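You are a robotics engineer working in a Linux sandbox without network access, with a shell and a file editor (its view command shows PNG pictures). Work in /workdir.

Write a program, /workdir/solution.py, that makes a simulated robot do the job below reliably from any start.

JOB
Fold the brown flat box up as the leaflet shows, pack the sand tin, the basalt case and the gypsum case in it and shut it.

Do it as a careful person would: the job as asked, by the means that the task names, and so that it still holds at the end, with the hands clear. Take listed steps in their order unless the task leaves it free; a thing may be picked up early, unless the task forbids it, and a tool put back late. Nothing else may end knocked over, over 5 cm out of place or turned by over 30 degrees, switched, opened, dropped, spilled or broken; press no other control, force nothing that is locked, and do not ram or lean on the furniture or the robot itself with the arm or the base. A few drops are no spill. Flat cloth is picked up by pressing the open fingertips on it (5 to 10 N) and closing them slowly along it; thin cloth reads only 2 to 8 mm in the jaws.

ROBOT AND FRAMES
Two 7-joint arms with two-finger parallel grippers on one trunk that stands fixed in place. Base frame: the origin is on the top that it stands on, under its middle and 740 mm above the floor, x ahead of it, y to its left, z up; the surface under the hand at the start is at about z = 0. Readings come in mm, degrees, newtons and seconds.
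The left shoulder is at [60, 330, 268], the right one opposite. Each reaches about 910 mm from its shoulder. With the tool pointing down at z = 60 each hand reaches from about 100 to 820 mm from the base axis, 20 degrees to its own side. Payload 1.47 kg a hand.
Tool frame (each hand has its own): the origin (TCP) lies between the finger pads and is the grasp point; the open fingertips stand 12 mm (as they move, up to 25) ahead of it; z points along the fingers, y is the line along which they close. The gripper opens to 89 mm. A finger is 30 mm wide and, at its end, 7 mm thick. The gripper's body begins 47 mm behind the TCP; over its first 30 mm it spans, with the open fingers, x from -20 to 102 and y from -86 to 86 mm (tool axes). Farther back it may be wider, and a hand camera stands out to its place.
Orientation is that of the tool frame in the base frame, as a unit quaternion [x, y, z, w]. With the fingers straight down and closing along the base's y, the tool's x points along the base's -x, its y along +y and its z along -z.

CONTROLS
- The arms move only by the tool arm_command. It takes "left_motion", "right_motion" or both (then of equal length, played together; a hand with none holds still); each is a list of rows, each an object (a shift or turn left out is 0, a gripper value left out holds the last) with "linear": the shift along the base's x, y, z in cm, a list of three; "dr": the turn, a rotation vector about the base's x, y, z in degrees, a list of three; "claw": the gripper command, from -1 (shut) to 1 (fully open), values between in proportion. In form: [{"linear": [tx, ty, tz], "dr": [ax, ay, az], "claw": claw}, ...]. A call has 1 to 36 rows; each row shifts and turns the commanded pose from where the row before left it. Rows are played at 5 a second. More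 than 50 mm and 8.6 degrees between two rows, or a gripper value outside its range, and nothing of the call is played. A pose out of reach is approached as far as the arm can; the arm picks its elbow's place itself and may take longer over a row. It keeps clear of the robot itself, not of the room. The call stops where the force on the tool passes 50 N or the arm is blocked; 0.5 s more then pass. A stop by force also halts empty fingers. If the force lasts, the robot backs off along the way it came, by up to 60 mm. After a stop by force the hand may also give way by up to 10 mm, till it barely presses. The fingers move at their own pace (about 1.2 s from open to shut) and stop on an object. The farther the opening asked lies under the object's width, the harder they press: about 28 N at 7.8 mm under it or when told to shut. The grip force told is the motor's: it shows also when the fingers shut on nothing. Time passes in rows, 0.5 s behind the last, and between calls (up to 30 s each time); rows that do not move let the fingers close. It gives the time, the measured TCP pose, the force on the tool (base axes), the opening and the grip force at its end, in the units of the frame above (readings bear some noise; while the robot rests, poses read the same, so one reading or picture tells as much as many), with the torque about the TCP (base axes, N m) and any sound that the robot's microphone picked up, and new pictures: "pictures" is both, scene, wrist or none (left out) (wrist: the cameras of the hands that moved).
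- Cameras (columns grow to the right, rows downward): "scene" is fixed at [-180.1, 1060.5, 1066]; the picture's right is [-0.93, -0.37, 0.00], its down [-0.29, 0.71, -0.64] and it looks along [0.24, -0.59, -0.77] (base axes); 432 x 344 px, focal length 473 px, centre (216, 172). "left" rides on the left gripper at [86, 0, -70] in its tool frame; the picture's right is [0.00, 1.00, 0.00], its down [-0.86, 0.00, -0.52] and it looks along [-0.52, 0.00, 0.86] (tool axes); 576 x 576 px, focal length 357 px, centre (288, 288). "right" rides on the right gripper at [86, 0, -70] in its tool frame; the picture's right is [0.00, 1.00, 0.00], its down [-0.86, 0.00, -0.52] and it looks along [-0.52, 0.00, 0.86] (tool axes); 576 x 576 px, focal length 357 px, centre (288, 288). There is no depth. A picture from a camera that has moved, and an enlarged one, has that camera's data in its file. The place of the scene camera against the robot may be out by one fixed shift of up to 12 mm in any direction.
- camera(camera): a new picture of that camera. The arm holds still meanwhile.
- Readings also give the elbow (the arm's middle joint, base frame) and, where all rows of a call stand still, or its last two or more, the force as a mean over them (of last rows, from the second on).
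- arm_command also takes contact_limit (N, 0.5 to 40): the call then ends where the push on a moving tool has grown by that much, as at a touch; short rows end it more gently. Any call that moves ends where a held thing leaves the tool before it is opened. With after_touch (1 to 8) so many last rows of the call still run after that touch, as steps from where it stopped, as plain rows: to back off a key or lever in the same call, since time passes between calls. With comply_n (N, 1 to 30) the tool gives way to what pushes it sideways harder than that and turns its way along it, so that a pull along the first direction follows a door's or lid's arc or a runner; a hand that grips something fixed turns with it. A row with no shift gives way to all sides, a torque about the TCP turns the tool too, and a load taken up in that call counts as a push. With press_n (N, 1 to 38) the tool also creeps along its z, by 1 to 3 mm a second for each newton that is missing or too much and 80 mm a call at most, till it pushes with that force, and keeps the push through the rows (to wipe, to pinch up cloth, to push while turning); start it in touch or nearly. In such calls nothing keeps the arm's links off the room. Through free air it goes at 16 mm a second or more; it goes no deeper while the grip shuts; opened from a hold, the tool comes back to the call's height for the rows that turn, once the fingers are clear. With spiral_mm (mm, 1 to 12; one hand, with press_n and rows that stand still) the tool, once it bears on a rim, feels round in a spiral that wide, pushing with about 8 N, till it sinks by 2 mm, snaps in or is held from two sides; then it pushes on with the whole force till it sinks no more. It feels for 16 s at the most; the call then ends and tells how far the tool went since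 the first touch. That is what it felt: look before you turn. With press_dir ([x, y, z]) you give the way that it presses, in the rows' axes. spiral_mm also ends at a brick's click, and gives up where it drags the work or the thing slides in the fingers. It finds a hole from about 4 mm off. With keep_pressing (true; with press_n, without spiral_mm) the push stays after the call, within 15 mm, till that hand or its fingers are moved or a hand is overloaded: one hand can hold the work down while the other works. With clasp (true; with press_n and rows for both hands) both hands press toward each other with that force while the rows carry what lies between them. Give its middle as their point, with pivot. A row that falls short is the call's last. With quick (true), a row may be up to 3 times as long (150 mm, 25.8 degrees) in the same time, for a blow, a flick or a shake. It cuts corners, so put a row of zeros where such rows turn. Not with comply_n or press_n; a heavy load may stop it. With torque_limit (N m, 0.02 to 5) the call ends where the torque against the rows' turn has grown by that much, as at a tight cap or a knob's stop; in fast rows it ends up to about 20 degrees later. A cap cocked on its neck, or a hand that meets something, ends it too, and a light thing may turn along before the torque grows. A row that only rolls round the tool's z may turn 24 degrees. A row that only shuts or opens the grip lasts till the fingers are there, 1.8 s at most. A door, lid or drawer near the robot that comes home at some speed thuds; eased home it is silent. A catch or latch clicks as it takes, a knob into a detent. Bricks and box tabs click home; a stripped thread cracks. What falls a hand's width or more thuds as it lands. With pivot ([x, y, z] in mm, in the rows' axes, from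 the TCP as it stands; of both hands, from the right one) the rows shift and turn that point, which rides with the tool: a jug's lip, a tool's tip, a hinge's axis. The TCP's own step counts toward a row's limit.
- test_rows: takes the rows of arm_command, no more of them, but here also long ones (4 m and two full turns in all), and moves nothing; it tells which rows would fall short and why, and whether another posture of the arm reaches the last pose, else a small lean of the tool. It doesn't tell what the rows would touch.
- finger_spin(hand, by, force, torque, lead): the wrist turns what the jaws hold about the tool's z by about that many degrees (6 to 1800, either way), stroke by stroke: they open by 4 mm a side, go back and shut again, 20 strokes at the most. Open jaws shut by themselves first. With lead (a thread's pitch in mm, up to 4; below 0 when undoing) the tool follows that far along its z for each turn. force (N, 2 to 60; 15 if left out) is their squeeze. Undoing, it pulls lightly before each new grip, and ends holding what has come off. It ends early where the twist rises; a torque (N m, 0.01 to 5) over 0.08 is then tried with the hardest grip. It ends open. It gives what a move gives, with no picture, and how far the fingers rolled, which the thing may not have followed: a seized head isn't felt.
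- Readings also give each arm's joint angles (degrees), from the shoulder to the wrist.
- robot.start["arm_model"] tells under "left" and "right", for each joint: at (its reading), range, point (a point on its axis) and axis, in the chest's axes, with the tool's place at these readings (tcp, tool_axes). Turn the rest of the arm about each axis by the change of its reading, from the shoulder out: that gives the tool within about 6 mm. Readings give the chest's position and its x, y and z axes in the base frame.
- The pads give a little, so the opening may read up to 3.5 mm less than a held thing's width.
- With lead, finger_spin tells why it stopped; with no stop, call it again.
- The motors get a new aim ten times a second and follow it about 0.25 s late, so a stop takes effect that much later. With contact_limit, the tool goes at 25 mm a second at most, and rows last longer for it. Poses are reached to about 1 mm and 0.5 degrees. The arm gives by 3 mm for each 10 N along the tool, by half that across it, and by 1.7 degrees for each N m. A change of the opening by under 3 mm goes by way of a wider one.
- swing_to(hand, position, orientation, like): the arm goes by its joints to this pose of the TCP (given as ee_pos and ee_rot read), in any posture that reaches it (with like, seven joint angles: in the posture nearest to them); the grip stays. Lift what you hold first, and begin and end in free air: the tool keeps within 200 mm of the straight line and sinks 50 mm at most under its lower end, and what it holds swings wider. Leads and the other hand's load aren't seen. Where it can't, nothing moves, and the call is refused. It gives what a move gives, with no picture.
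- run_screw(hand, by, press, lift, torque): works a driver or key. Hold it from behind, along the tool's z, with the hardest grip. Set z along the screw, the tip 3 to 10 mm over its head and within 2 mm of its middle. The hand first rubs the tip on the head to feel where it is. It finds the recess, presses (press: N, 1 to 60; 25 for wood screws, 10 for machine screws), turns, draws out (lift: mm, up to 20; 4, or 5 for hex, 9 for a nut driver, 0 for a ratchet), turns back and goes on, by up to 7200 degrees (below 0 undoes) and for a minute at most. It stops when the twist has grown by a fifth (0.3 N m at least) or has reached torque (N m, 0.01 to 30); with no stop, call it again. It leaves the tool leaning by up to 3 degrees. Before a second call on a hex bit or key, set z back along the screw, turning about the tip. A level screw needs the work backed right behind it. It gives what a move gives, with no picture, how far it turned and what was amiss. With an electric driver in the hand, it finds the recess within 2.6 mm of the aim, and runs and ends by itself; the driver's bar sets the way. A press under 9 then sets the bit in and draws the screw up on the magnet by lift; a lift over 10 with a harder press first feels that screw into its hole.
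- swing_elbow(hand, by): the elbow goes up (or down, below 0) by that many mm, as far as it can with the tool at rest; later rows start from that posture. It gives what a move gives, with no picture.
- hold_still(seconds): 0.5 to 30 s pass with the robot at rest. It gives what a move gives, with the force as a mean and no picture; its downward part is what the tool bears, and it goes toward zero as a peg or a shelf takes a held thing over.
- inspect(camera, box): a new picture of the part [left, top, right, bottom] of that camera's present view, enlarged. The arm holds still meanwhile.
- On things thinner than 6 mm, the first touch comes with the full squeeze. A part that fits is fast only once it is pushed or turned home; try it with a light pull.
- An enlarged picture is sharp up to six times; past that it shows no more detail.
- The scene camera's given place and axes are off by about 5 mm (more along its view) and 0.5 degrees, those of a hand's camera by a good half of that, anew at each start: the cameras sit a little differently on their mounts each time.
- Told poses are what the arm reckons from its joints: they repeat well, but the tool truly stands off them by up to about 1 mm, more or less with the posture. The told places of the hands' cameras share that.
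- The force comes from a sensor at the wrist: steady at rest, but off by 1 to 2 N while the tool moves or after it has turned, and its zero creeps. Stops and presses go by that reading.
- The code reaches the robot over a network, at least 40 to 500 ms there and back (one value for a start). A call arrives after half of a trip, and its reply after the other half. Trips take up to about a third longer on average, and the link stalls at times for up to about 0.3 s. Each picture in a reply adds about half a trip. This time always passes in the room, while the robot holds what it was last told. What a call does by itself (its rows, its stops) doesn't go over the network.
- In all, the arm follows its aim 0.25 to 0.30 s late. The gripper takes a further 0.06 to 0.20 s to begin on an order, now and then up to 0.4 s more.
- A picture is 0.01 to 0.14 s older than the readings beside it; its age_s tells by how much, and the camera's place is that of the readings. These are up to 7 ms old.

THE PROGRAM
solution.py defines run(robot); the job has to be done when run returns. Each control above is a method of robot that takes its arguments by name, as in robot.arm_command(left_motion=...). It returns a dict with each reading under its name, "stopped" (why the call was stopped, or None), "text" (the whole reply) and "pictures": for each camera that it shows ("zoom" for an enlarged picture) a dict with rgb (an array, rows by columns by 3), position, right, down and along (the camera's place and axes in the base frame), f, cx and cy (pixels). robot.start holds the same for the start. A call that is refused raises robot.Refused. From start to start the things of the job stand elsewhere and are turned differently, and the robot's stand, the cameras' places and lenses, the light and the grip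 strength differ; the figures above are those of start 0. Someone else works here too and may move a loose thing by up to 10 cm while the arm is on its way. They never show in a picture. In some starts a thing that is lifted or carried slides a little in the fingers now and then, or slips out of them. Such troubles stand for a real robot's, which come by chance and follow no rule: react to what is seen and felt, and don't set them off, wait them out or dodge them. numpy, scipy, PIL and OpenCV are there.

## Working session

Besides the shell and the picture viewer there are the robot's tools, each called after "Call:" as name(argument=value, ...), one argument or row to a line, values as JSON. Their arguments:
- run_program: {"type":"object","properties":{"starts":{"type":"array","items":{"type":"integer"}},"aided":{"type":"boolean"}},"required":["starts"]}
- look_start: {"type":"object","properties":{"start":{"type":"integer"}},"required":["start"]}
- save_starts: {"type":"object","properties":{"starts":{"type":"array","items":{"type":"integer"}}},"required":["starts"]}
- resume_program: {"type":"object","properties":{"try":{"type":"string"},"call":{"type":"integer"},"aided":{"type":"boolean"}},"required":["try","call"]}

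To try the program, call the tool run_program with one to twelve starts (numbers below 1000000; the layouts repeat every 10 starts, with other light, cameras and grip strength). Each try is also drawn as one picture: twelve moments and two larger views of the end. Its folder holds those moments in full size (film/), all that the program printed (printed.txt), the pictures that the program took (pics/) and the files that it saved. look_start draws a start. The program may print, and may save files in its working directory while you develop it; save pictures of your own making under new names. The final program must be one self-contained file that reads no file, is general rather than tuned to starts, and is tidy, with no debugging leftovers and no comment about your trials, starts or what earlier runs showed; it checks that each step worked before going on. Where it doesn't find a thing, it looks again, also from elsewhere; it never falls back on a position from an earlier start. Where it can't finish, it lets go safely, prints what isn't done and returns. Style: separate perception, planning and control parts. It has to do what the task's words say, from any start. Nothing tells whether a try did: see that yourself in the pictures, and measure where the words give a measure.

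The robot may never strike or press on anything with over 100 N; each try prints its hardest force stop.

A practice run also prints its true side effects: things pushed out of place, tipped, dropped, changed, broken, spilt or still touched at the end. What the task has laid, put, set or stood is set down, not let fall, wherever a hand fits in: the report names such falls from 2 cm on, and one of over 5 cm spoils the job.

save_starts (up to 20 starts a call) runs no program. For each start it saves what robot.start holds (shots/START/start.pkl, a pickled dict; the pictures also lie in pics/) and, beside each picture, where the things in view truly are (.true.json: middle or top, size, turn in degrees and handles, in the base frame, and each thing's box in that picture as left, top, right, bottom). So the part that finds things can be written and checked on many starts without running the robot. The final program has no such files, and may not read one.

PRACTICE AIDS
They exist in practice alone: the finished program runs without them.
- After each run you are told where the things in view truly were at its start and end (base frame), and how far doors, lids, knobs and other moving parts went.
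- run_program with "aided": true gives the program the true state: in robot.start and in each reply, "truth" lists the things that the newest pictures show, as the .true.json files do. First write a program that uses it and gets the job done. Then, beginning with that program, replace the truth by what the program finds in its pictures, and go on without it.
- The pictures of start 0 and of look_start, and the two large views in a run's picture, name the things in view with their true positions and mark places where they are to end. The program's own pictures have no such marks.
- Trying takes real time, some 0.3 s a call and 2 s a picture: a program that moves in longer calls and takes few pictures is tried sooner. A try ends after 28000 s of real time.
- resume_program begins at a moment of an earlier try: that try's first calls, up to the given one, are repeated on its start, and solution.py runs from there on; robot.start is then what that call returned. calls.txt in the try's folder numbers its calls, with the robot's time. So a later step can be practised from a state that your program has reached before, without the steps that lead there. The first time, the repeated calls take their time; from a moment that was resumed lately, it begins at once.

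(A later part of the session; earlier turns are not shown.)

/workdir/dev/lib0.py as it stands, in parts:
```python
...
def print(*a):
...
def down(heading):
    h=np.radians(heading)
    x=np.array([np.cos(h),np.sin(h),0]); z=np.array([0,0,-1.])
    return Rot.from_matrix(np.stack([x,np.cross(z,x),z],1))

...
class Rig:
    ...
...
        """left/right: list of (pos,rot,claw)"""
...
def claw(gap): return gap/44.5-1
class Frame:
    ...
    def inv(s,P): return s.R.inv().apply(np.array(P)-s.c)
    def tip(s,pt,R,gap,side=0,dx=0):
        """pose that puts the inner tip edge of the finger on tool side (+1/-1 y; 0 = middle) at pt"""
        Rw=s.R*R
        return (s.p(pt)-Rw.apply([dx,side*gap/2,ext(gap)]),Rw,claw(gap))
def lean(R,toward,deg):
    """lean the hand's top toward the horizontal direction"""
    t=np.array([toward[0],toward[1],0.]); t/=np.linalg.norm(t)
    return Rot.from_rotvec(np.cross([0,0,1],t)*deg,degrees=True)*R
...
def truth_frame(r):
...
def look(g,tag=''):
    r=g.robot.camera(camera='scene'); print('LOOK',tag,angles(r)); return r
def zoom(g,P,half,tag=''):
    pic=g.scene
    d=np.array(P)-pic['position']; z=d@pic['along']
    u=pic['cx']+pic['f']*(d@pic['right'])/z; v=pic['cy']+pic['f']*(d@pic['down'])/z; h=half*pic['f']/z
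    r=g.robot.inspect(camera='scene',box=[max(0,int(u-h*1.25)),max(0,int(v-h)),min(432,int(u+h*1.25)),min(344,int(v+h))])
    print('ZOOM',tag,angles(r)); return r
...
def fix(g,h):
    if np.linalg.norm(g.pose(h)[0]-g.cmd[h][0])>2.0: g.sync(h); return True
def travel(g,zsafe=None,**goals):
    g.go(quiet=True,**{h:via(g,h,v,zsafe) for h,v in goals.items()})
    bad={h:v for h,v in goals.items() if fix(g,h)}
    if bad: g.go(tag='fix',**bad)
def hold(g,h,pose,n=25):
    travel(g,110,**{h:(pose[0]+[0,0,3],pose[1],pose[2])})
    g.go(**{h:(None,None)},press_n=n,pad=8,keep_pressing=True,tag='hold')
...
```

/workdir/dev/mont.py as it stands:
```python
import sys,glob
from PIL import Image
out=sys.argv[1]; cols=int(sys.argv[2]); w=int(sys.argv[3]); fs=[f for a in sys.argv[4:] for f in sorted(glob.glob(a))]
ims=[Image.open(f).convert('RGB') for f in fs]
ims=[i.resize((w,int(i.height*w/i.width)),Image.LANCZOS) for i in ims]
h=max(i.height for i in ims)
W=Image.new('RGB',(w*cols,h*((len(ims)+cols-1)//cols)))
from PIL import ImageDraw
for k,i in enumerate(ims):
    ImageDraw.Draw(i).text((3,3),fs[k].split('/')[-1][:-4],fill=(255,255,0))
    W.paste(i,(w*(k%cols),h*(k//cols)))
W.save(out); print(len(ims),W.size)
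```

View /workdir/pics/m.png

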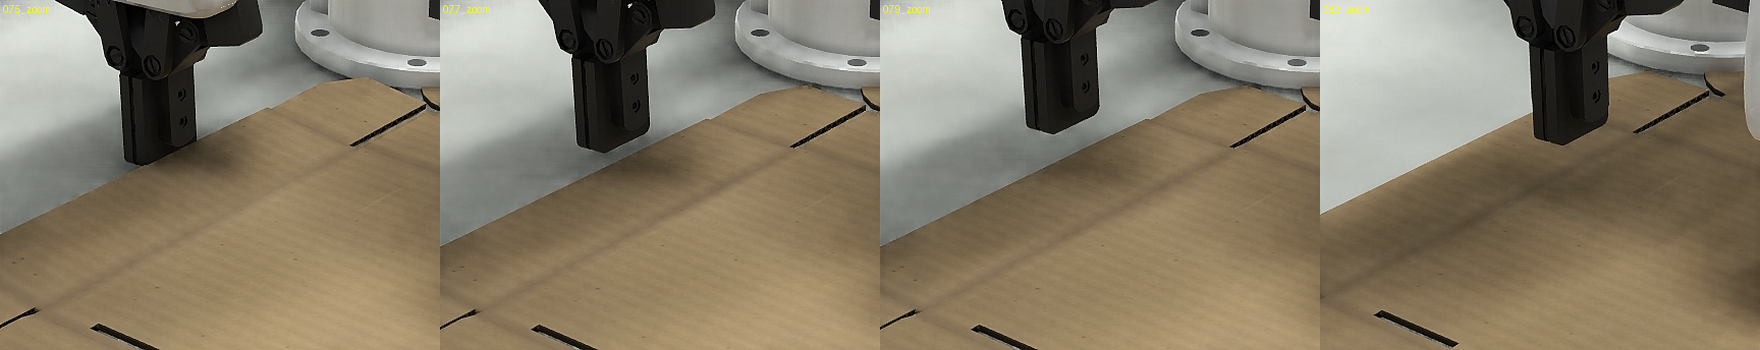

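```bash
cd /workdir && ls && ls dev runs && cat dev/lib0.py && cat dev/ops0.py && cat dev/e4.py && cat dev/last.sh
```

```text
dev
dump.py
pics
runs
shots
solution.py
start0
util.py
dev:
e1.py
e2.py
e3.py
e4.py
e5.py
last.sh
lib0.py
mont.py
ops0.py

runs:
002_start2
003_start3
004_start1
006_start51
007_start51
008_start51
009_start51
010_start51
011_start51
012_start51
013_start51
014_start51
import time
import numpy as np
from scipy.spatial.transform import Rotation as Rot

_log=open('log.txt','a')
def print(*a):
    _log.write(' '.join(map(str,a))+'\n'); _log.flush()
def down(heading):
    h=np.radians(heading)
    x=np.array([np.cos(h),np.sin(h),0]); z=np.array([0,0,-1.])
    return Rot.from_matrix(np.stack([x,np.cross(z,x),z],1))

def notes(r):
    return [l for l in r['text'].split('\n') if not l.startswith(('t:','left_','right_','chest ','stops so far','left joints allow','right joints allow'))]
class Rig:
    def __init__(s,robot):
        s.robot=robot; s.last=robot.start
        if 'left_ee_pos' not in s.last: s.last=robot.hold_still(seconds=0.5)
        s.cmd={}
        for h in ('left','right'): s.sync(h)
    def pose(s,h): return np.array(s.last[h+'_ee_pos'],float),Rot.from_quat(s.last[h+'_ee_rot'])
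    def sync(s,h): s.cmd[h]=s.pose(h)
    def show(s,h,tag=''):
        r=s.last
        if getattr(s,'brief',1):
            print(f"[{r['t']:.0f}] {tag} {h[0]} p={r[h+'_ee_pos']} e={np.round(r[h+'_ee_pos']-s.cmd[h][0],1).tolist()} F={r[h+'_force']} g={r[h+'_finger_gap']}".replace(', ',',')); return
        print(f"[{r['t']:.1f}] {tag} {h} p={r[h+'_ee_pos']} cmd={np.round(s.cmd[h][0],1).tolist()} dR={np.degrees((s.pose(h)[1]*s.cmd[h][1].inv()).magnitude()):.1f} F={r[h+'_force']} M={r[h+'_moment']} gap={r[h+'_finger_gap']} q={np.round(r[h+'_joint angles']).astype(int).tolist()}")
    def go(s,step=40,turn=8,pad=0,quiet=False,tag='',left=None,right=None,**kw):
        """left/right: list of (pos,rot,claw)"""
        paths={h:(p if isinstance(p,list) else [p]) for h,p in (('left',left),('right',right)) if p is not None}
        rows={h:[] for h in paths}; cur={h:s.cmd[h] for h in paths}
        for k in range(max(map(len,paths.values()))):
            seg={}
            for h,p in paths.items():
                w=p[min(k,len(p)-1)]
                P=cur[h][0] if w[0] is None else np.array(w[0],float); R=cur[h][1] if w[1] is None else w[1]
                seg[h]=(P-cur[h][0],(R*cur[h][1].inv()).as_rotvec(degrees=True),w[2] if len(w)>2 else None); cur[h]=(P,R)
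            n=max(1,int(np.ceil(max(max(np.linalg.norm(d)/step,np.linalg.norm(r)/turn) for d,r,_ in seg.values())-1e-6)))
            for h,(d,r,c) in seg.items():
                row={'linear':(d/n/10).tolist(),'dr':(r/n).tolist()}
                if c is not None: row['claw']=float(c)
                rows[h]+=[row]*n
        for h in rows: rows[h]+=[{'linear':[0,0,0]}]*pad
        N=len(next(iter(rows.values())))
        for i in range(0,N,36):
            k=dict(kw)
            if i+36<N: k.pop('pictures',None)
            s.last=s.robot.arm_command(**{h+'_motion':rows[h][i:i+36] for h in rows},**k)
            s.notes=notes(s.last)
            if s.notes: print('   NOTE',s.notes)
            if s.last['stopped']: break
        for h in rows:
            s.cmd[h]=cur[h]
            if not quiet: s.show(h,tag)
            if s.last['stopped'] or 'press_n' in kw: s.sync(h)
        return s.last
def angles(r):
    out={}
    for t in r.get('truth') or []:
        if 'now' in t:
            if abs(t['now'])>0.5: out[''.join(w[0] for w in t['name'][15:].split()).upper()]=t['now']
        elif t['name']=='brown flat box': out['box']=(t['centre'],t['yaw'],t['tilt'])
    return ' '.join(f'{k}={v}' for k,v in sorted(out.items())).replace('.0,',',').replace(', ',',')
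def ext(gap): return float(np.interp(gap,[0,11,22,33,44,56,67,78,89],[24.4,25.1,25.2,24.8,23.7,21.8,19.3,16,12]))
def claw(gap): return gap/44.5-1
class Frame:
    def __init__(s,c,yaw): s.c=np.array([c[0],c[1],0.]); s.yaw=yaw; s.R=Rot.from_euler('z',yaw,degrees=True)
    def p(s,*a): return s.c+s.R.apply(np.array(a,float).ravel())
    def inv(s,P): return s.R.inv().apply(np.array(P)-s.c)
    def tip(s,pt,R,gap,side=0,dx=0):
        """pose that puts the inner tip edge of the finger on tool side (+1/-1 y; 0 = middle) at pt"""
        Rw=s.R*R
        return (s.p(pt)-Rw.apply([dx,side*gap/2,ext(gap)]),Rw,claw(gap))
def lean(R,toward,deg):
    """lean the hand's top toward the horizontal direction"""
    t=np.array([toward[0],toward[1],0.]); t/=np.linalg.norm(t)
    return Rot.from_rotvec(np.cross([0,0,1],t)*deg,degrees=True)*R
PIV={'left side':(-91.5,0),'right side':(91.5,0),'front wall':(0,-96.4),'back wall':(0,96.4)}
def truth_frame(r):
    T={t['name']:t for t in r['truth']}
    b=T['brown flat box']
    ys=[b['yaw']]; 
    for n,off in (('left side',90),('right side',-90),('front wall',180),('back wall',0)):
        t=T.get('brown flat box '+n)
        if t:
            a=np.degrees(np.arctan2(t['axis'][1],t['axis'][0]))-off
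            ys.append(b['yaw']+(a-b['yaw']+180)%360-180)
    return Frame(b['centre'],np.mean(ys))
def look(g,tag=''):
    r=g.robot.camera(camera='scene'); print('LOOK',tag,angles(r)); return r
def zoom(g,P,half,tag=''):
    pic=g.scene
    d=np.array(P)-pic['position']; z=d@pic['along']
    u=pic['cx']+pic['f']*(d@pic['right'])/z; v=pic['cy']+pic['f']*(d@pic['down'])/z; h=half*pic['f']/z
    r=g.robot.inspect(camera='scene',box=[max(0,int(u-h*1.25)),max(0,int(v-h)),min(432,int(u+h*1.25)),min(344,int(v+h))])
    print('ZOOM',tag,angles(r)); return r
SH={'left':np.array([60,330.]),'right':np.array([60,-330.])}
def wrap(a): return (a+180)%360-180
def split(R):
    """R = tilt * down(heading)"""
    z=R.apply([0,0,1]); ax=np.cross([0,0,-1],z); n=np.linalg.norm(ax)
    tv=ax/n*np.arctan2(n,-z[2]) if n>1e-9 else np.zeros(3)
    x=Rot.from_rotvec(-tv).apply(R.apply([1,0,0]))
    return tv,np.degrees(np.arctan2(x[1],x[0]))
def azim(h,p): return np.degrees(np.arctan2(p[1]-SH[h][1],p[0]-SH[h][0]))
def via(g,h,goal,zsafe=None,start=None):
    p0,R0=start or g.cmd[h]; p1,R1=np.array(goal[0],float),goal[1]; c=goal[2] if len(goal)>2 else None
    t0,h0=split(R0); t1,h1=split(R1)
    a0,a1=azim(h,p0),azim(h,p1)
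    h0=a0+wrap(h0-a0); h1=a1+wrap(h1-a1)
    q0=p0.copy(); q1=p1.copy(); out=[]
    if zsafe is not None:
        q0[2]=max(p0[2],zsafe); q1[2]=max(p1[2],zsafe)
    out.append((q0,R0))
    for s in (.25,.5,.75,1):
        out.append((q0+(q1-q0)*s,Rot.from_rotvec(t0+(t1-t0)*s)*down(h0+(h1-h0)*s),c))
    out.append((p1,R1,c))
    return out
def fix(g,h):
    if np.linalg.norm(g.pose(h)[0]-g.cmd[h][0])>2.0: g.sync(h); return True
def travel(g,zsafe=None,**goals):
    g.go(quiet=True,**{h:via(g,h,v,zsafe) for h,v in goals.items()})
    bad={h:v for h,v in goals.items() if fix(g,h)}
    if bad: g.go(tag='fix',**bad)
def hold(g,h,pose,n=25):
    travel(g,110,**{h:(pose[0]+[0,0,3],pose[1],pose[2])})
    g.go(**{h:(None,None)},press_n=n,pad=8,keep_pressing=True,tag='hold')
def rise(g,h,dz=30):
    g.go(**{h:(g.cmd[h][0]+[0,0,dz],None)},quiet=True); g.sync(h)
def drag(g,h,B,B2,pt,hd,n=20):
    hold(g,h,B.tip([pt[0],pt[1],3],down(hd),89),n)
    g.go(**{h:B2.tip([pt[0],pt[1],3],down(hd),89)},step=8,turn=2,pad=1,press_n=n,tag='drag')
    rise(g,h)
def setup(robot):
    g=Rig(robot); r=look(g); g.scene=r['pictures']['scene']
    return g,truth_frame(r)
def fold_flat(g,h,B,hinge,out,width,hd,final,sq=7,first=38,rad=None,dwell=0,shots=True,lam=3):
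    """hinge: (u,v) point on the crease, out: unit dir toward the free edge"""
    o=np.array([out[0],out[1],0.]); H=np.array([hinge[0],hinge[1],1.5]); Z=np.array([0,0,1.])
    R=lean(down(hd),o,lam)
    def at(r,z,R=R):
        y=R.apply([0,1,0]); y*=np.sign(y@o)
        return B.tip(H+o*r+Z*(z-1.5)+6.5*y,R,0)
    def arc(r,a,off=1.5,R=R):
        a=np.radians(a); return at(r*np.cos(a)+off*np.sin(a),1.5+r*np.sin(a)-off*np.cos(a),R)
    travel(g,110,**{h:at(width+7,5)})
    g.go(**{h:at(width+7,-3)},step=1,contact_limit=2,tag='table')
    dz=g.pose(h)[0][2]-at(0,0)[0][2]
    g.go(**{h:at(width+6,dz+0.3)},quiet=True)
    g.go(**{h:at(width-6,dz+0.3)},step=1.5,contact_limit=3,tag='edge')
    dr=B.R.apply(o)@(g.pose(h)[0]-at(width,0)[0]); print('dz',round(dz,2),'dr',round(dr,2))
    r=width+dr-sq
    g.go(**{h:[at(r,dz+0.3)]},step=3,tag='sq')
    for a in ((10,22,first) if shots else (first,)):
        g.go(**{h:[arc(r,b) for b in ((a,) if shots else (10,20,30,first))]},step=4,tag=a)
        if shots: zoom(g,B.p(H+o*20),70)
    g.go(**{h:[arc(width-2,first-10),arc(width+4,first*0.4),at(width+5,3)]},step=5,tag='rest'); look(g)
    rad=rad or width-11
    k=width/48
    path=[at(width*.88,4),at(width*.7,12*k),at(width*.45,24*k),at(width*.15,31*k)]+[arc(rad,a) for a in np.linspace(100,final,6)]
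    g.go(**{h:path},step=5,pad=2+int(dwell*5),tag='over'); zoom(g,B.p(H),70)
    g.go(**{h:[arc(rad+4,a) for a in np.linspace(final,95,4)]+[at(12,width),at(12,width+25)]},step=8,tag='off'); fix(g,h)
    return truth_frame(look(g))
def run(robot):
    g,B=setup(robot)
    rise(g,'left')
    travel(g,150,right=B.tip([-100,-90,120],down(-45),0))
    hold(g,'left',B.tip([55,30,3],down(0),0),35)
    B=fold_flat(g,'right',B,(-91.5,30),(-1,0),48,90,155)
#!/bin/bash
# usage: last.sh [cols] [width] [glob]
cd /workdir; D=$(ls -d runs/* | tail -1); echo $D
cut -c1-${W:-330} $D/log.txt | tail -${N:-80}
python3 dev/mont.py pics/m.png ${1:-4} ${2:-440} "$D/pics/${3:-*zoom.png}"
```

View /workdir/start0/pics/000_scene.png

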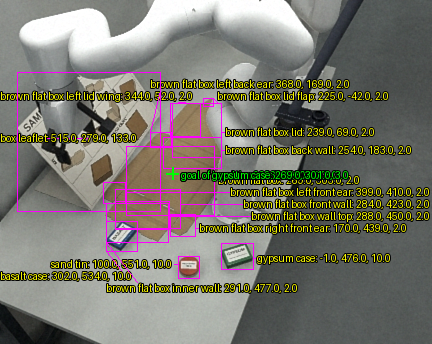

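```bash
cd /workdir && cat > dev/ops1.py <<'EOF'
def setup(robot):
    g=Rig(robot); r=look(g); g.scene=r['pictures']['scene']
    return g,truth_frame(r)
def pinch_fold(g,h,B,hinge,out,W,hd,a=33,lam1=30,lam2=35,final=152,depth=10,sq=4.5,shots=True):
    o=np.array([out[0],out[1],0.]); H=np.array([hinge[0],hinge[1],0.]); Z=np.array([0,0,1.])
    def pose(lam,gap,dz=0,under=0,a=a):
        R=lean(down(hd),-o,lam); l=np.radians(lam); e=o*np.cos(l)+Z*np.sin(l)
        p,Rw,_=B.tip(H-o*(a+6.5)+Z*(3+dz)+e*(6.5+gap/2),R,gap)
        return (p,Rw,claw(gap-under))
    def gap_at(lam,s,a):
        l=np.radians(lam); P=np.array([-a-6.5,1.5]); e=np.array([np.cos(l),np.sin(l)]); n=np.array([-e[1],e[0]])
        return -P@e+np.sqrt(W*W-(P@n+s)**2)-6.5
    def rep(tag):
        r=g.last; print('    grip',r[h+'_grasp_force'],'M',r[h+'_moment'],'dR',round(np.degrees((g.pose(h)[1]*g.cmd[h][1].inv()).magnitude()),1))
        if shots: zoom(g,B.p(H+o*10+Z*15),70,tag)
    g0=min(88.8,a+W+8)
    travel(g,110,**{h:pose(-1,g0,8)})
    g.go(**{h:pose(-1,g0,-depth)},step=4,tag='press'); rep('press')
    g.go(**{h:pose(-1,a+W,-depth,sq)},step=4,pad=1,tag='close'); rep('close')
    a1=g.last[h+'_finger_gap']-W; asked=a+W-sq
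    def sweep(l0,l1,s,asked):
        path=[]
        for lam in np.arange(l0,l1+.1,2.5)[1:]:
            gp=gap_at(lam,s,a1)
            if gp-sq<asked-1.6: asked=min(gp-sq,asked-3.2)
            path.append(pose(lam,gp,-depth,gp-asked))
        return path,asked
    for l0 in range(0,lam1,10):
        path,asked=sweep(l0,l0+10,0,asked)
        g.go(**{h:path},tag=f'lift{l0+10} asked {asked:.1f}'); rep(l0+10)
    gp=gap_at(5,0,a1)
    g.go(**{h:[pose(15,gap_at(15,0,a1),-depth/2),pose(8,g0,-depth/2),pose(0,g0,-depth/2)]},turn=4,tag='back'); rep('back')
    return pose,gap_at,sweep,rep,a1
EOF
cat > dev/e6.py <<'EOF'
def run(robot):
    g,B=setup(robot)
    travel(g,200,left=([300,560,250],down(180-30),1))
    pinch_fold(g,'right',B,(-91.5,20),(-1,0),48,-90)
EOF
cat dev/lib0.py dev/ops1.py dev/e6.py > solution.py; head -12 runs/008_start51/calls.txt | cut -c1-200; python3 - <<'EOF'
import pickle
s=pickle.load(open('/workdir/shots/0/start.pkl','rb'))
import json
print(json.dumps(s['arm_model']))
EOF
```

```text
1 3.1 s arm_command
2 6.6 s arm_command
3 9.2 s arm_command
4 13.9 s arm_command
5 15.1 s arm_command
6 18.2 s arm_command
7 20.9 s arm_command
8 23.4 s arm_command
9 25.9 s arm_command
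10 26.1 s inspect
{"left": {"at": [-42.71, -23.24, 6.81, 120.87, 2.71, 82.25, 143.19], "range": [[-175.0, 175.0], [-116.0, 118.0], [-175.0, 175.0], [-3.0, 181.0], [-175.0, 175.0], [-95.0, 178.0], [-175.0, 175.0]], "point": [[60.0, 330.0, 0.0], [60.0, 330.0, 0.0], [-24.9, 251.6, 269.3], [14.5, 279.5, 289.8], [296.7, 486.2, 320.2], [296.7, 486.2, 320.2], [357.5, 531.7, 223.2]], "axis": [[0.0, 0.0, -1.0], [-0.6783, 0.7348, 0.0], [0.2899, 0.2676, -0.9189], [-0.5935, 0.8035, 0.0468], [-0.7932, -0.5937, 0.1352], [-0.5992, 0.8006, 0.0], [0.0003, 0.0002, 1.0]], "slides": [false, false, false, false, false, false, false], "tcp": [357.5, 531.7, 73.4], "tool_axes": [[-1.0, 0.0, 0.0003], [0.0, 1.0, -0.0002], [-0.0003, -0.0002, -1.0]]}, "right": {"at": [44.14, 3.07, 4.29, 97.69, -0.34, 79.22, -131.43], "range": [[-175.0, 175.0], [-116.0, 118.0], [-175.0, 175.0], [-3.0, 181.0], [-175.0, 175.0], [-95.0, 178.0], [-175.0, 175.0]], "point": [[60.0, -330.0, 0.0], [60.0, -330.0, 0.0], [71.3, -319.1, 292.6], [106.0, -279.8, 289.8], [339.0, -17.3, 302.1], [339.0, -17.3, 302.1], [389.5, 39.5, 205.1]], "axis": [[0.0, 0.0, 1.0], [-0.6964, 0.7176, 0.0], [0.0384, 0.0373, 0.9986], [-0.7481, 0.6636, 0.004], [0.6514, 0.7355, -0.1865], [-0.7488, 0.6628, -0.0018], [0.0017, -0.0008, -1.0]], "slides": [false, false, false, false, false, false, false], "tcp": [389.8, 39.4, 55.3], "tool_axes": [[-1.0, 0.0014, -0.0017], [0.0014, 1.0, -0.0008], [0.0017, -0.0008, -1.0]]}}
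```

Call:
resume_program(
  try="008_start51",
  call=9,
  aided=true,
)

```text
start 51: the program ran to its end; ended at 55 s after 17 calls; force stops 0; side effects: post box is still touched; picture: runs/015_start51/film.png
truly, at the start (base frame, mm): brown flat box middle [97.0, 167.0, 2.0], turned 4.0 degrees; sand tin middle [22.0, -116.0, 10.0], turned -17.0 degrees; brown flat box inside top [97.0, 169.0, 3.0], turned 4.0 degrees; basalt case middle [232.0, -152.0, 10.0], turned 60.0 degrees; gypsum case middle [121.0, -150.0, 10.0], turned 87.0 degrees; brown flat box right side middle [213.0, 176.0, 2.0], turned to 0.0 degrees (shut 90.0, open 0.0); brown flat box right back ear middle [204.0, 295.0, 2.0], turned to 0.0 degrees (shut 90.0, open 0.0); brown flat box right front ear middle [221.0, 53.0, 2.0], turned to -0.0 degrees (shut 90.0, open 0.0); brown flat box right lid wing middle [185.0, 414.0, 2.0], turned to 0.0 degrees (shut 90.0, open 0.0); brown flat box back wall middle [88.0, 288.0, 2.0], turned to -0.0 degrees (shut 90.0, open 0.0); brown flat box inner wall middle [110.0, -7.0, 2.0], turned to 0.0 degrees (shut 90.0, open 0.0); brown flat box front wall middle [106.0, 47.0, 2.0], turned to -0.0 degrees (shut 90.0, open 0.0); brown flat box wall top middle [108.0, 19.0, 2.0], turned to -0.0 degrees (shut 90.0, open 0.0)
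truly, at the end (base frame, mm): brown flat box middle [208.0, 137.0, 2.0], turned 2.0 degrees; sand tin middle [22.0, -116.0, 10.0], turned -17.0 degrees; brown flat box inside top [208.0, 139.0, 3.0], turned 2.0 degrees; basalt case middle [232.0, -152.0, 10.0], turned 60.0 degrees; gypsum case middle [121.0, -150.0, 10.0], turned 87.0 degrees; brown flat box left side middle [93.0, 133.0, 2.0], turned to 0.4 degrees (shut 90.0, open 0.0); brown flat box left back ear middle [89.0, 253.0, 2.0], turned to 0.3 degrees (shut 90.0, open 0.0); brown flat box back wall middle [204.0, 258.0, 2.0], turned to 0.0 degrees (shut 90.0, open 0.0); brown flat box left front ear middle [97.0, 10.0, 2.0], turned to 0.0 degrees (shut 90.0, open 0.0); brown flat box front wall middle [213.0, 16.0, 2.0], turned to 0.2 degrees (shut 90.0, open 0.0); brown flat box wall top middle [214.0, -11.0, 2.0], turned to -0.0 degrees (shut 90.0, open 0.0); brown flat box left lid wing middle [94.0, 372.0, 2.0], turned to 0.0 degrees (shut 90.0, open 0.0); brown flat box right side middle [324.0, 141.0, 2.0], turned to 0.1 degrees (shut 90.0, open 0.0); brown flat box inner wall middle [215.0, -38.0, 2.0], turned to -0.0 degrees (shut 90.0, open 0.0); brown flat box lid middle [200.0, 373.0, 2.0], turned to -0.0 degrees (shut 90.0, open 0.0); brown flat box right back ear middle [320.0, 261.0, 2.0], turned to 1.2 degrees (shut 90.0, open 0.0)
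truly, parts that move: brown flat box right side turns from 90 (shut) to 0 (open) degrees: 0 at the start, 0 to 0.1 on the way, 0.1 at the end; brown flat box right back ear turns from 90 (shut) to 0 (open) degrees: 0 at the start, 0 to 1.4 on the way, 1.2 at the end; brown flat box right front ear turns from 90 (shut) to 0 (open) degrees: -0 at the start, -0 to -0 on the way, 0 at the end; brown flat box right lid wing turns from 90 (shut) to 0 (open) degrees: 0 at the start, 0 to 0 on the way, 0 at the end; brown flat box back wall turns from 90 (shut) to 0 (open) degrees: -0 at the start, -0 to 0.1 on the way, 0 at the end; brown flat box inner wall turns from 90 (shut) to 0 (open) degrees: 0 at the start, 0 to 0 on the way, -0 at the end; brown flat box front wall turns from 90 (shut) to 0 (open) degrees: -0 at the start, -0 to 0.3 on the way, 0.2 at the end; brown flat box wall top turns from 90 (shut) to 0 (open) degrees: -0 at the start, -0 to -0 on the way, -0 at the end
```

```bash
cd /workdir && dev/last.sh 3 440
```

```text
runs/015_start51
LOOK  RBE=1.4 box=([209,137,2.0],2,0)
[36] fix l p=[300.7,560.0,250.7] e=[0.7,0.0,0.7] F=[-0.1,0.2,0.2] g=88.7
[44] press r p=[107.8,156.4,13.1] e=[2.5,2.6,8.9] F=[1.4,-5.6,17.1] g=89.8
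    grip 1.1 M [-0.3, 0.1, -0.07] dR 0.4
ZOOM press RBE=1.3 box=([208,139,2.0],2,0)
[47] close r p=[107.9,157.9,16.8] e=[-1.3,4.0,9.7] F=[-4.1,-4.0,17.1] g=81.6
    grip 13.4 M [-0.33, -0.19, -0.18] dR 0.4
ZOOM close RBE=1.2 box=([206,140,2.0],1,0)
[48] lift10 asked 76.5 r p=[113.1,158.3,22.7] e=[-0.2,4.3,6.6] F=[-1.6,1.3,8.9] g=80.2
    grip 10.3 M [-0.2, -0.49, -0.06] dR 1.5
ZOOM 10 LS=14.1 RBE=1.2 box=([209,141,2.0],2,0)
   NOTE ['stopped in row 4 (right hand): the held thing left the tool; the commanded pose is now the measured one']
[50] lift20 asked 73.3 r p=[118.9,157.9,24.7] e=[-1.3,3.6,0.9] F=[0.7,0.8,-0.6] g=73.1
    grip 0.2 M [-0.16, 0.17, -0.05] dR 0.0
ZOOM 20 RBE=1.2 box=([207,139,2.0],2,0)
[52] lift30 asked 66.9 r p=[128.6,154.5,30.6] e=[-0.8,-0.0,0.9] F=[0.1,0.4,2.0] g=67.7
    grip 0.1 M [-0.17, 0.07, -0.01] dR 0.5
ZOOM 30 RBE=1.2 box=([204,136,2.0],2,0)
[55] back r p=[106.7,154.4,12.7] e=[1.2,0.6,2.6] F=[1.2,-0.3,5.3] g=90.1
    grip 3.2 M [-0.2, 0.15, -0.11] dR 0.6
ZOOM back RBE=1.2 box=([208,137,2.0],2,0)
6 (1320, 700)
```

View /workdir/pics/m.png

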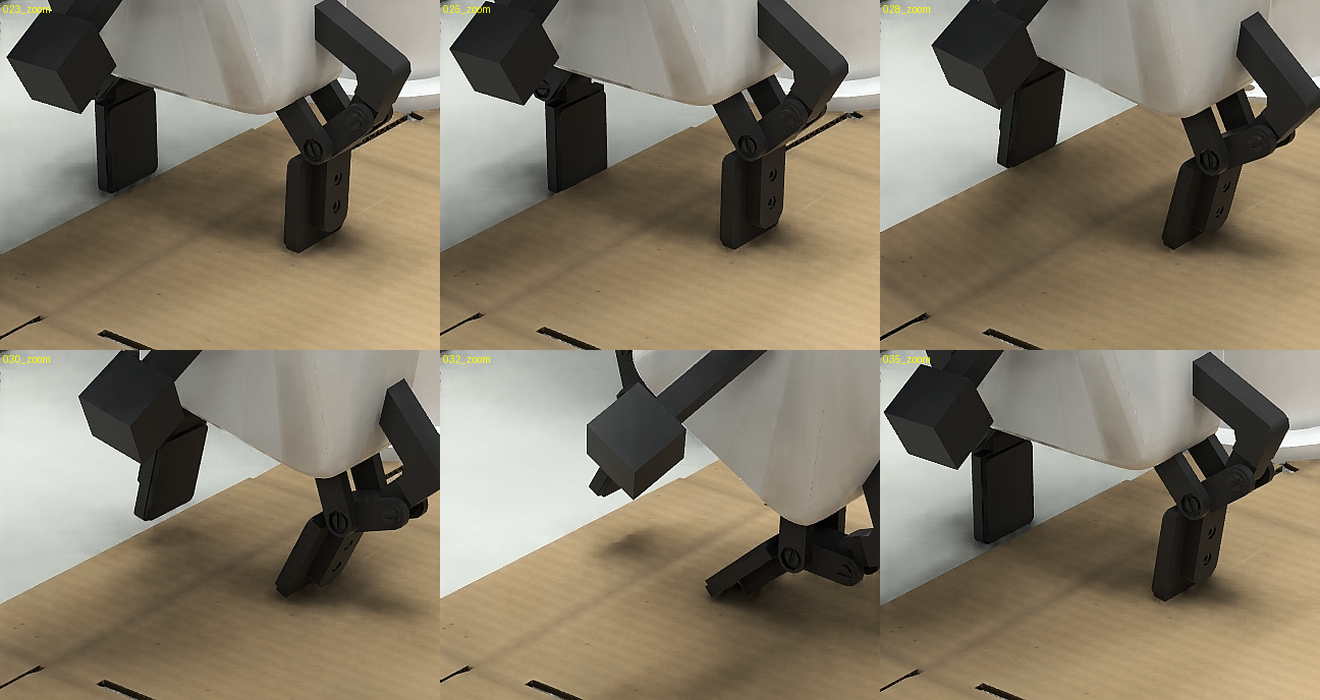

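```bash
cd /workdir && python3 - <<'EOF'
s=open('dev/ops1.py').read()
i=s.index("    g0=min(88.8")
s=s[:i]+'''    g0=min(88.8,a+W+8)
    travel(g,110,**{h:pose(-1,g0,1)})
    def rel(path,first):
        d=g.cmd[h][0]-first[0]; d[:2]=0
        return [(p[0]+d,)+tuple(p[1:]) for p in path]
    def sweep(l0,l1,s,asked,a1):
        path=[]
        for lam in np.arange(l0,l1+.1,2.5)[1:]:
            gp=gap_at(lam,s,a1)
            if gp-sq<asked-1.6: asked=min(gp-sq,asked-3.2)
            path.append(pose(lam,gp,0,gp-asked))
        return path,asked
    path=[pose(-1,g0)]*6+[pose(-1,a+W,0,sq)]*3+sweep(0,lam1,0,a+W-sq,a)[0]
    g.go(**{h:rel(path,path[0])},press_n=press,press_dir=[0,0,-1],keep_pressing=True,tag='lift'); rep('lift')
'''
s=s.replace("depth=10,sq=4.5","press=33,sq=7")
open('dev/ops1.py','w').write(s)
EOF
cat > dev/e6.py <<'EOF'
def run(robot):
    g,B=setup(robot)
    pinch_fold(g,'right',B,(-91.5,20),(-1,0),48,-90)
EOF
cat dev/lib0.py dev/ops1.py dev/e6.py > solution.py; cat runs/015_start51/calls.txt | sed -n 9,16p
```

```text
9 25.9 s arm_command
10 26.1 s camera
11 34.2 s arm_command
12 35.3 s arm_command
13 36.3 s arm_command
14 42.6 s arm_command
15 44.4 s arm_command
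16 44.6 s inspect
```

Call:
resume_program(
  try="015_start51",
  call=13,
  aided=true,
)

```text
start 51: the program ran to its end; ended at 48 s after 4 calls; force stops 0; side effects: post box left side is still touched; post box is still touched; picture: runs/016_start51/film.png
truly, at the start (base frame, mm): brown flat box middle [97.0, 167.0, 2.0], turned 4.0 degrees; sand tin middle [22.0, -116.0, 10.0], turned -17.0 degrees; brown flat box inside top [97.0, 169.0, 3.0], turned 4.0 degrees; basalt case middle [232.0, -152.0, 10.0], turned 60.0 degrees; gypsum case middle [121.0, -150.0, 10.0], turned 87.0 degrees; brown flat box right side middle [213.0, 176.0, 2.0], turned to 0.0 degrees (shut 90.0, open 0.0); brown flat box right back ear middle [204.0, 295.0, 2.0], turned to 0.0 degrees (shut 90.0, open 0.0); brown flat box right front ear middle [221.0, 53.0, 2.0], turned to -0.0 degrees (shut 90.0, open 0.0); brown flat box right lid wing middle [185.0, 414.0, 2.0], turned to 0.0 degrees (shut 90.0, open 0.0); brown flat box back wall middle [88.0, 288.0, 2.0], turned to -0.0 degrees (shut 90.0, open 0.0); brown flat box inner wall middle [110.0, -7.0, 2.0], turned to 0.0 degrees (shut 90.0, open 0.0); brown flat box front wall middle [106.0, 47.0, 2.0], turned to -0.0 degrees (shut 90.0, open 0.0); brown flat box wall top middle [108.0, 19.0, 2.0], turned to -0.0 degrees (shut 90.0, open 0.0)
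truly, at the end (base frame, mm): brown flat box middle [225.0, 147.0, 1.0], turned 2.0 degrees; sand tin middle [22.0, -116.0, 10.0], turned -17.0 degrees; brown flat box inside top [225.0, 149.0, 3.0], turned 2.0 degrees; basalt case middle [232.0, -152.0, 10.0], turned 60.0 degrees; gypsum case middle [121.0, -150.0, 10.0], turned 87.0 degrees; brown flat box left side middle [110.0, 143.0, 6.0], turned to 11.7 degrees (shut 90.0, open 0.0); brown flat box left back ear middle [106.0, 263.0, 7.0], turned to 0.5 degrees (shut 90.0, open 0.0); brown flat box back wall middle [221.0, 268.0, 2.0], turned to 0.1 degrees (shut 90.0, open 0.0); brown flat box left front ear middle [114.0, 21.0, 6.0], turned to 0.1 degrees (shut 90.0, open 0.0); brown flat box front wall middle [229.0, 26.0, 2.0], turned to 0.8 degrees (shut 90.0, open 0.0); brown flat box wall top middle [230.0, -1.0, 2.0], turned to -0.0 degrees (shut 90.0, open 0.0); brown flat box right side middle [340.0, 151.0, 2.0], turned to 0.1 degrees (shut 90.0, open 0.0); brown flat box left lid wing middle [111.0, 383.0, 2.0], turned to 0.0 degrees (shut 90.0, open 0.0); brown flat box inner wall middle [230.0, -28.0, 3.0], turned to -0.0 degrees (shut 90.0, open 0.0); brown flat box right back ear middle [336.0, 271.0, 2.0], turned to 1.1 degrees (shut 90.0, open 0.0); brown flat box lid middle [217.0, 383.0, 2.0], turned to -0.1 degrees (shut 90.0, open 0.0)
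truly, parts that move: brown flat box right side turns from 90 (shut) to 0 (open) degrees: 0 at the start, 0 to 0.1 on the way, 0.1 at the end; brown flat box right back ear turns from 90 (shut) to 0 (open) degrees: 0 at the start, 0 to 1.4 on the way, 1.1 at the end; brown flat box right front ear turns from 90 (shut) to 0 (open) degrees: -0 at the start, -0 to -0 on the way, 0 at the end; brown flat box right lid wing turns from 90 (shut) to 0 (open) degrees: 0 at the start, 0 to 0 on the way, 0 at the end; brown flat box back wall turns from 90 (shut) to 0 (open) degrees: -0 at the start, -0 to 0.1 on the way, 0.1 at the end; brown flat box inner wall turns from 90 (shut) to 0 (open) degrees: 0 at the start, 0 to 0 on the way, -0 at the end; brown flat box front wall turns from 90 (shut) to 0 (open) degrees: -0 at the start, -0 to 0.8 on the way, 0.8 at the end; brown flat box wall top turns from 90 (shut) to 0 (open) degrees: -0 at the start, -0 to -0 on the way, -0 at the end
```

```bash
cd /workdir && dev/last.sh 3 440
```

```text
runs/016_start51
LOOK  RBE=1.4 box=([209,137,2.0],2,0)
[48] lift r p=[124.4,164.2,12.7] e=[-5.2,9.6,-28.0] F=[-10.7,-6.7,40.0] g=75.1
    grip 16.2 M [-0.31, -2.34, -0.31] dR 0.0
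ZOOM lift FW=0.8 LS=11.2 RBE=1.1 box=([225,147,1.0],2,0)
1 (1320, 350)
```

```bash
cd /workdir && tail -5 runs/016_start51/calls.txt; ls runs/016_start51 runs/016_start51/film; cat runs/016_start51/printed.txt | head
```

```text
13 36.3 s arm_command
14 36.4 s camera
15 43.1 s arm_command
16 48.0 s arm_command
17 48.2 s inspect
runs/016_start51:
calls.txt
film
film.png
log.txt
pics
printed.txt
solution.py

runs/016_start51/film:
00_23s.png
01_23s.png
02_34s.png
03_34s.png
04_36s.png
05_36s.png
06_43s.png
07_43s.png
08_48s.png
09_48s.png
10_48s.png
11_48s.png
```

View /workdir/pics/m.png

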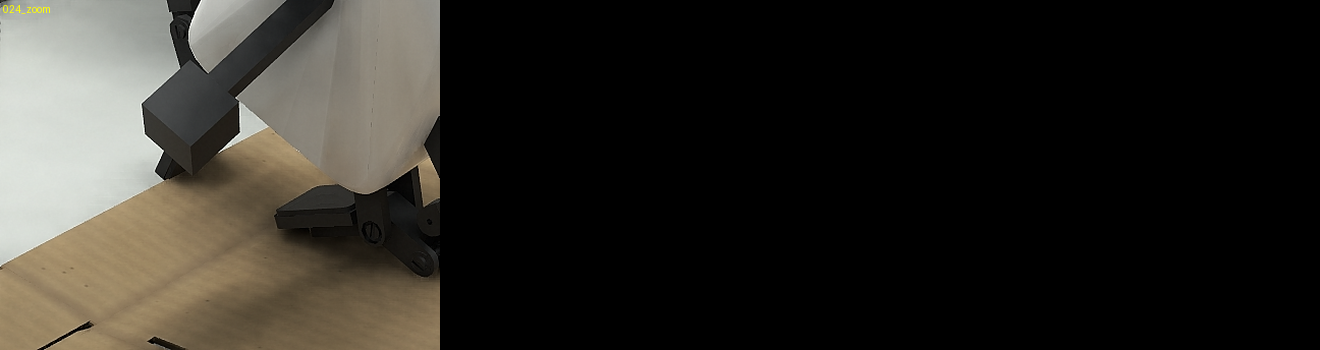

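```bash
cd /workdir && cat > dev/ops1.py <<'EOF'
Z=np.array([0,0,1.])
def setup(robot):
    g=Rig(robot); r=look(g); g.scene=r['pictures']['scene']
    return g,truth_frame(r)
def peg(B,pt,push,hd,lam=0):
    """closed jaws with the leading bottom edge at pt"""
    d=np.array([push[0],push[1],0.]); R=lean(down(hd),-d,lam)
    x,y=R.apply([1,0,0]),R.apply([0,1,0])
    lead=15*x*np.sign(x@d) if abs(x@d)>abs(y@d) else 6.5*y*np.sign(y@d)
    return B.tip(np.array(pt)-lead,R,0)
def fold_flat(g,h,B,hinge,out,W,hd,final,push=14,first=48,lam=4,shots=True):
    o=np.array([out[0],out[1],0.]); H=np.array([hinge[0],hinge[1],0.])
    def at(r,z,lam=lam): return peg(B,H+o*r+Z*z,-o,hd,lam)
    def arc(r,a,off=1.5,lam=lam,s=0):
        a=np.radians(a); l=np.radians(lam)
        return at(r*np.cos(a)+off*np.sin(a)+dr-s*np.sin(l),1.5+r*np.sin(a)-off*np.cos(a)+dz-s*np.cos(l),lam)
    def shot(t):
        if shots: zoom(g,B.p(H+o*10+Z*15),70,t)
    z0=30*np.sin(np.radians(1))
    travel(g,110,**{h:at(W+8,5,1)})
    g.go(**{h:at(W+8,-3,1)},step=1.5,contact_limit=2,tag='table')
    dz=g.pose(h)[0][2]-at(0,z0,1)[0][2]
    g.go(**{h:at(W+7,dz+z0+0.2,1)},quiet=True)
    g.go(**{h:at(W-6,dz+z0+0.2,1)},step=2,contact_limit=3,tag='edge')
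    dr=B.R.apply(o)@(g.pose(h)[0]-at(W,0,1)[0]); print('dz',round(dz,2),'dr',round(dr,2))
    g.go(**{h:[(None,None)]*6+[arc(W,a,1,1) for a in np.linspace(0,first,13)[1:]]},press_n=push,press_dir=B.R.apply(-o).tolist(),keep_pressing=True,tag='lift'); shot('lift')
    g.go(**{h:[arc(W+1,first-12,1,1),arc(W+5,first*0.4,1,1),at(W+5,4)]},step=5,tag='rest'); shot('rest')
    rad=W-11; a0=first*.45; s0=W*np.sin(np.radians(a0))-4
    path=[arc(W,a,s=np.interp(a,[a0,65,90],[s0,7,11])) for a in (a0,35,50,65,78,90)]
    g.go(**{h:path},step=5,tag='up'); shot('up')
    g.go(**{h:[arc(rad,a) for a in np.linspace(100,final,6)]},step=5,pad=2,tag='over'); shot('over')
    g.go(**{h:[arc(rad+4,a) for a in np.linspace(final,95,4)]+[at(12,W),at(12,W+25)]},step=8,tag='off'); fix(g,h); shot('off')
    return truth_frame(look(g))
EOF
cat > dev/e6.py <<'EOF'
def run(robot):
    g,B=setup(robot)
    travel(g,150,right=B.tip([-100,-90,120],down(0),0))
    hold(g,'left',B.tip([70,50,3],down(0),0),35)
    fold_flat(g,'right',B,(-91.5,15),(-1,0),48,0,152)
EOF
cat dev/lib0.py dev/ops1.py dev/e6.py > solution.py
```

```text
(no output)
```

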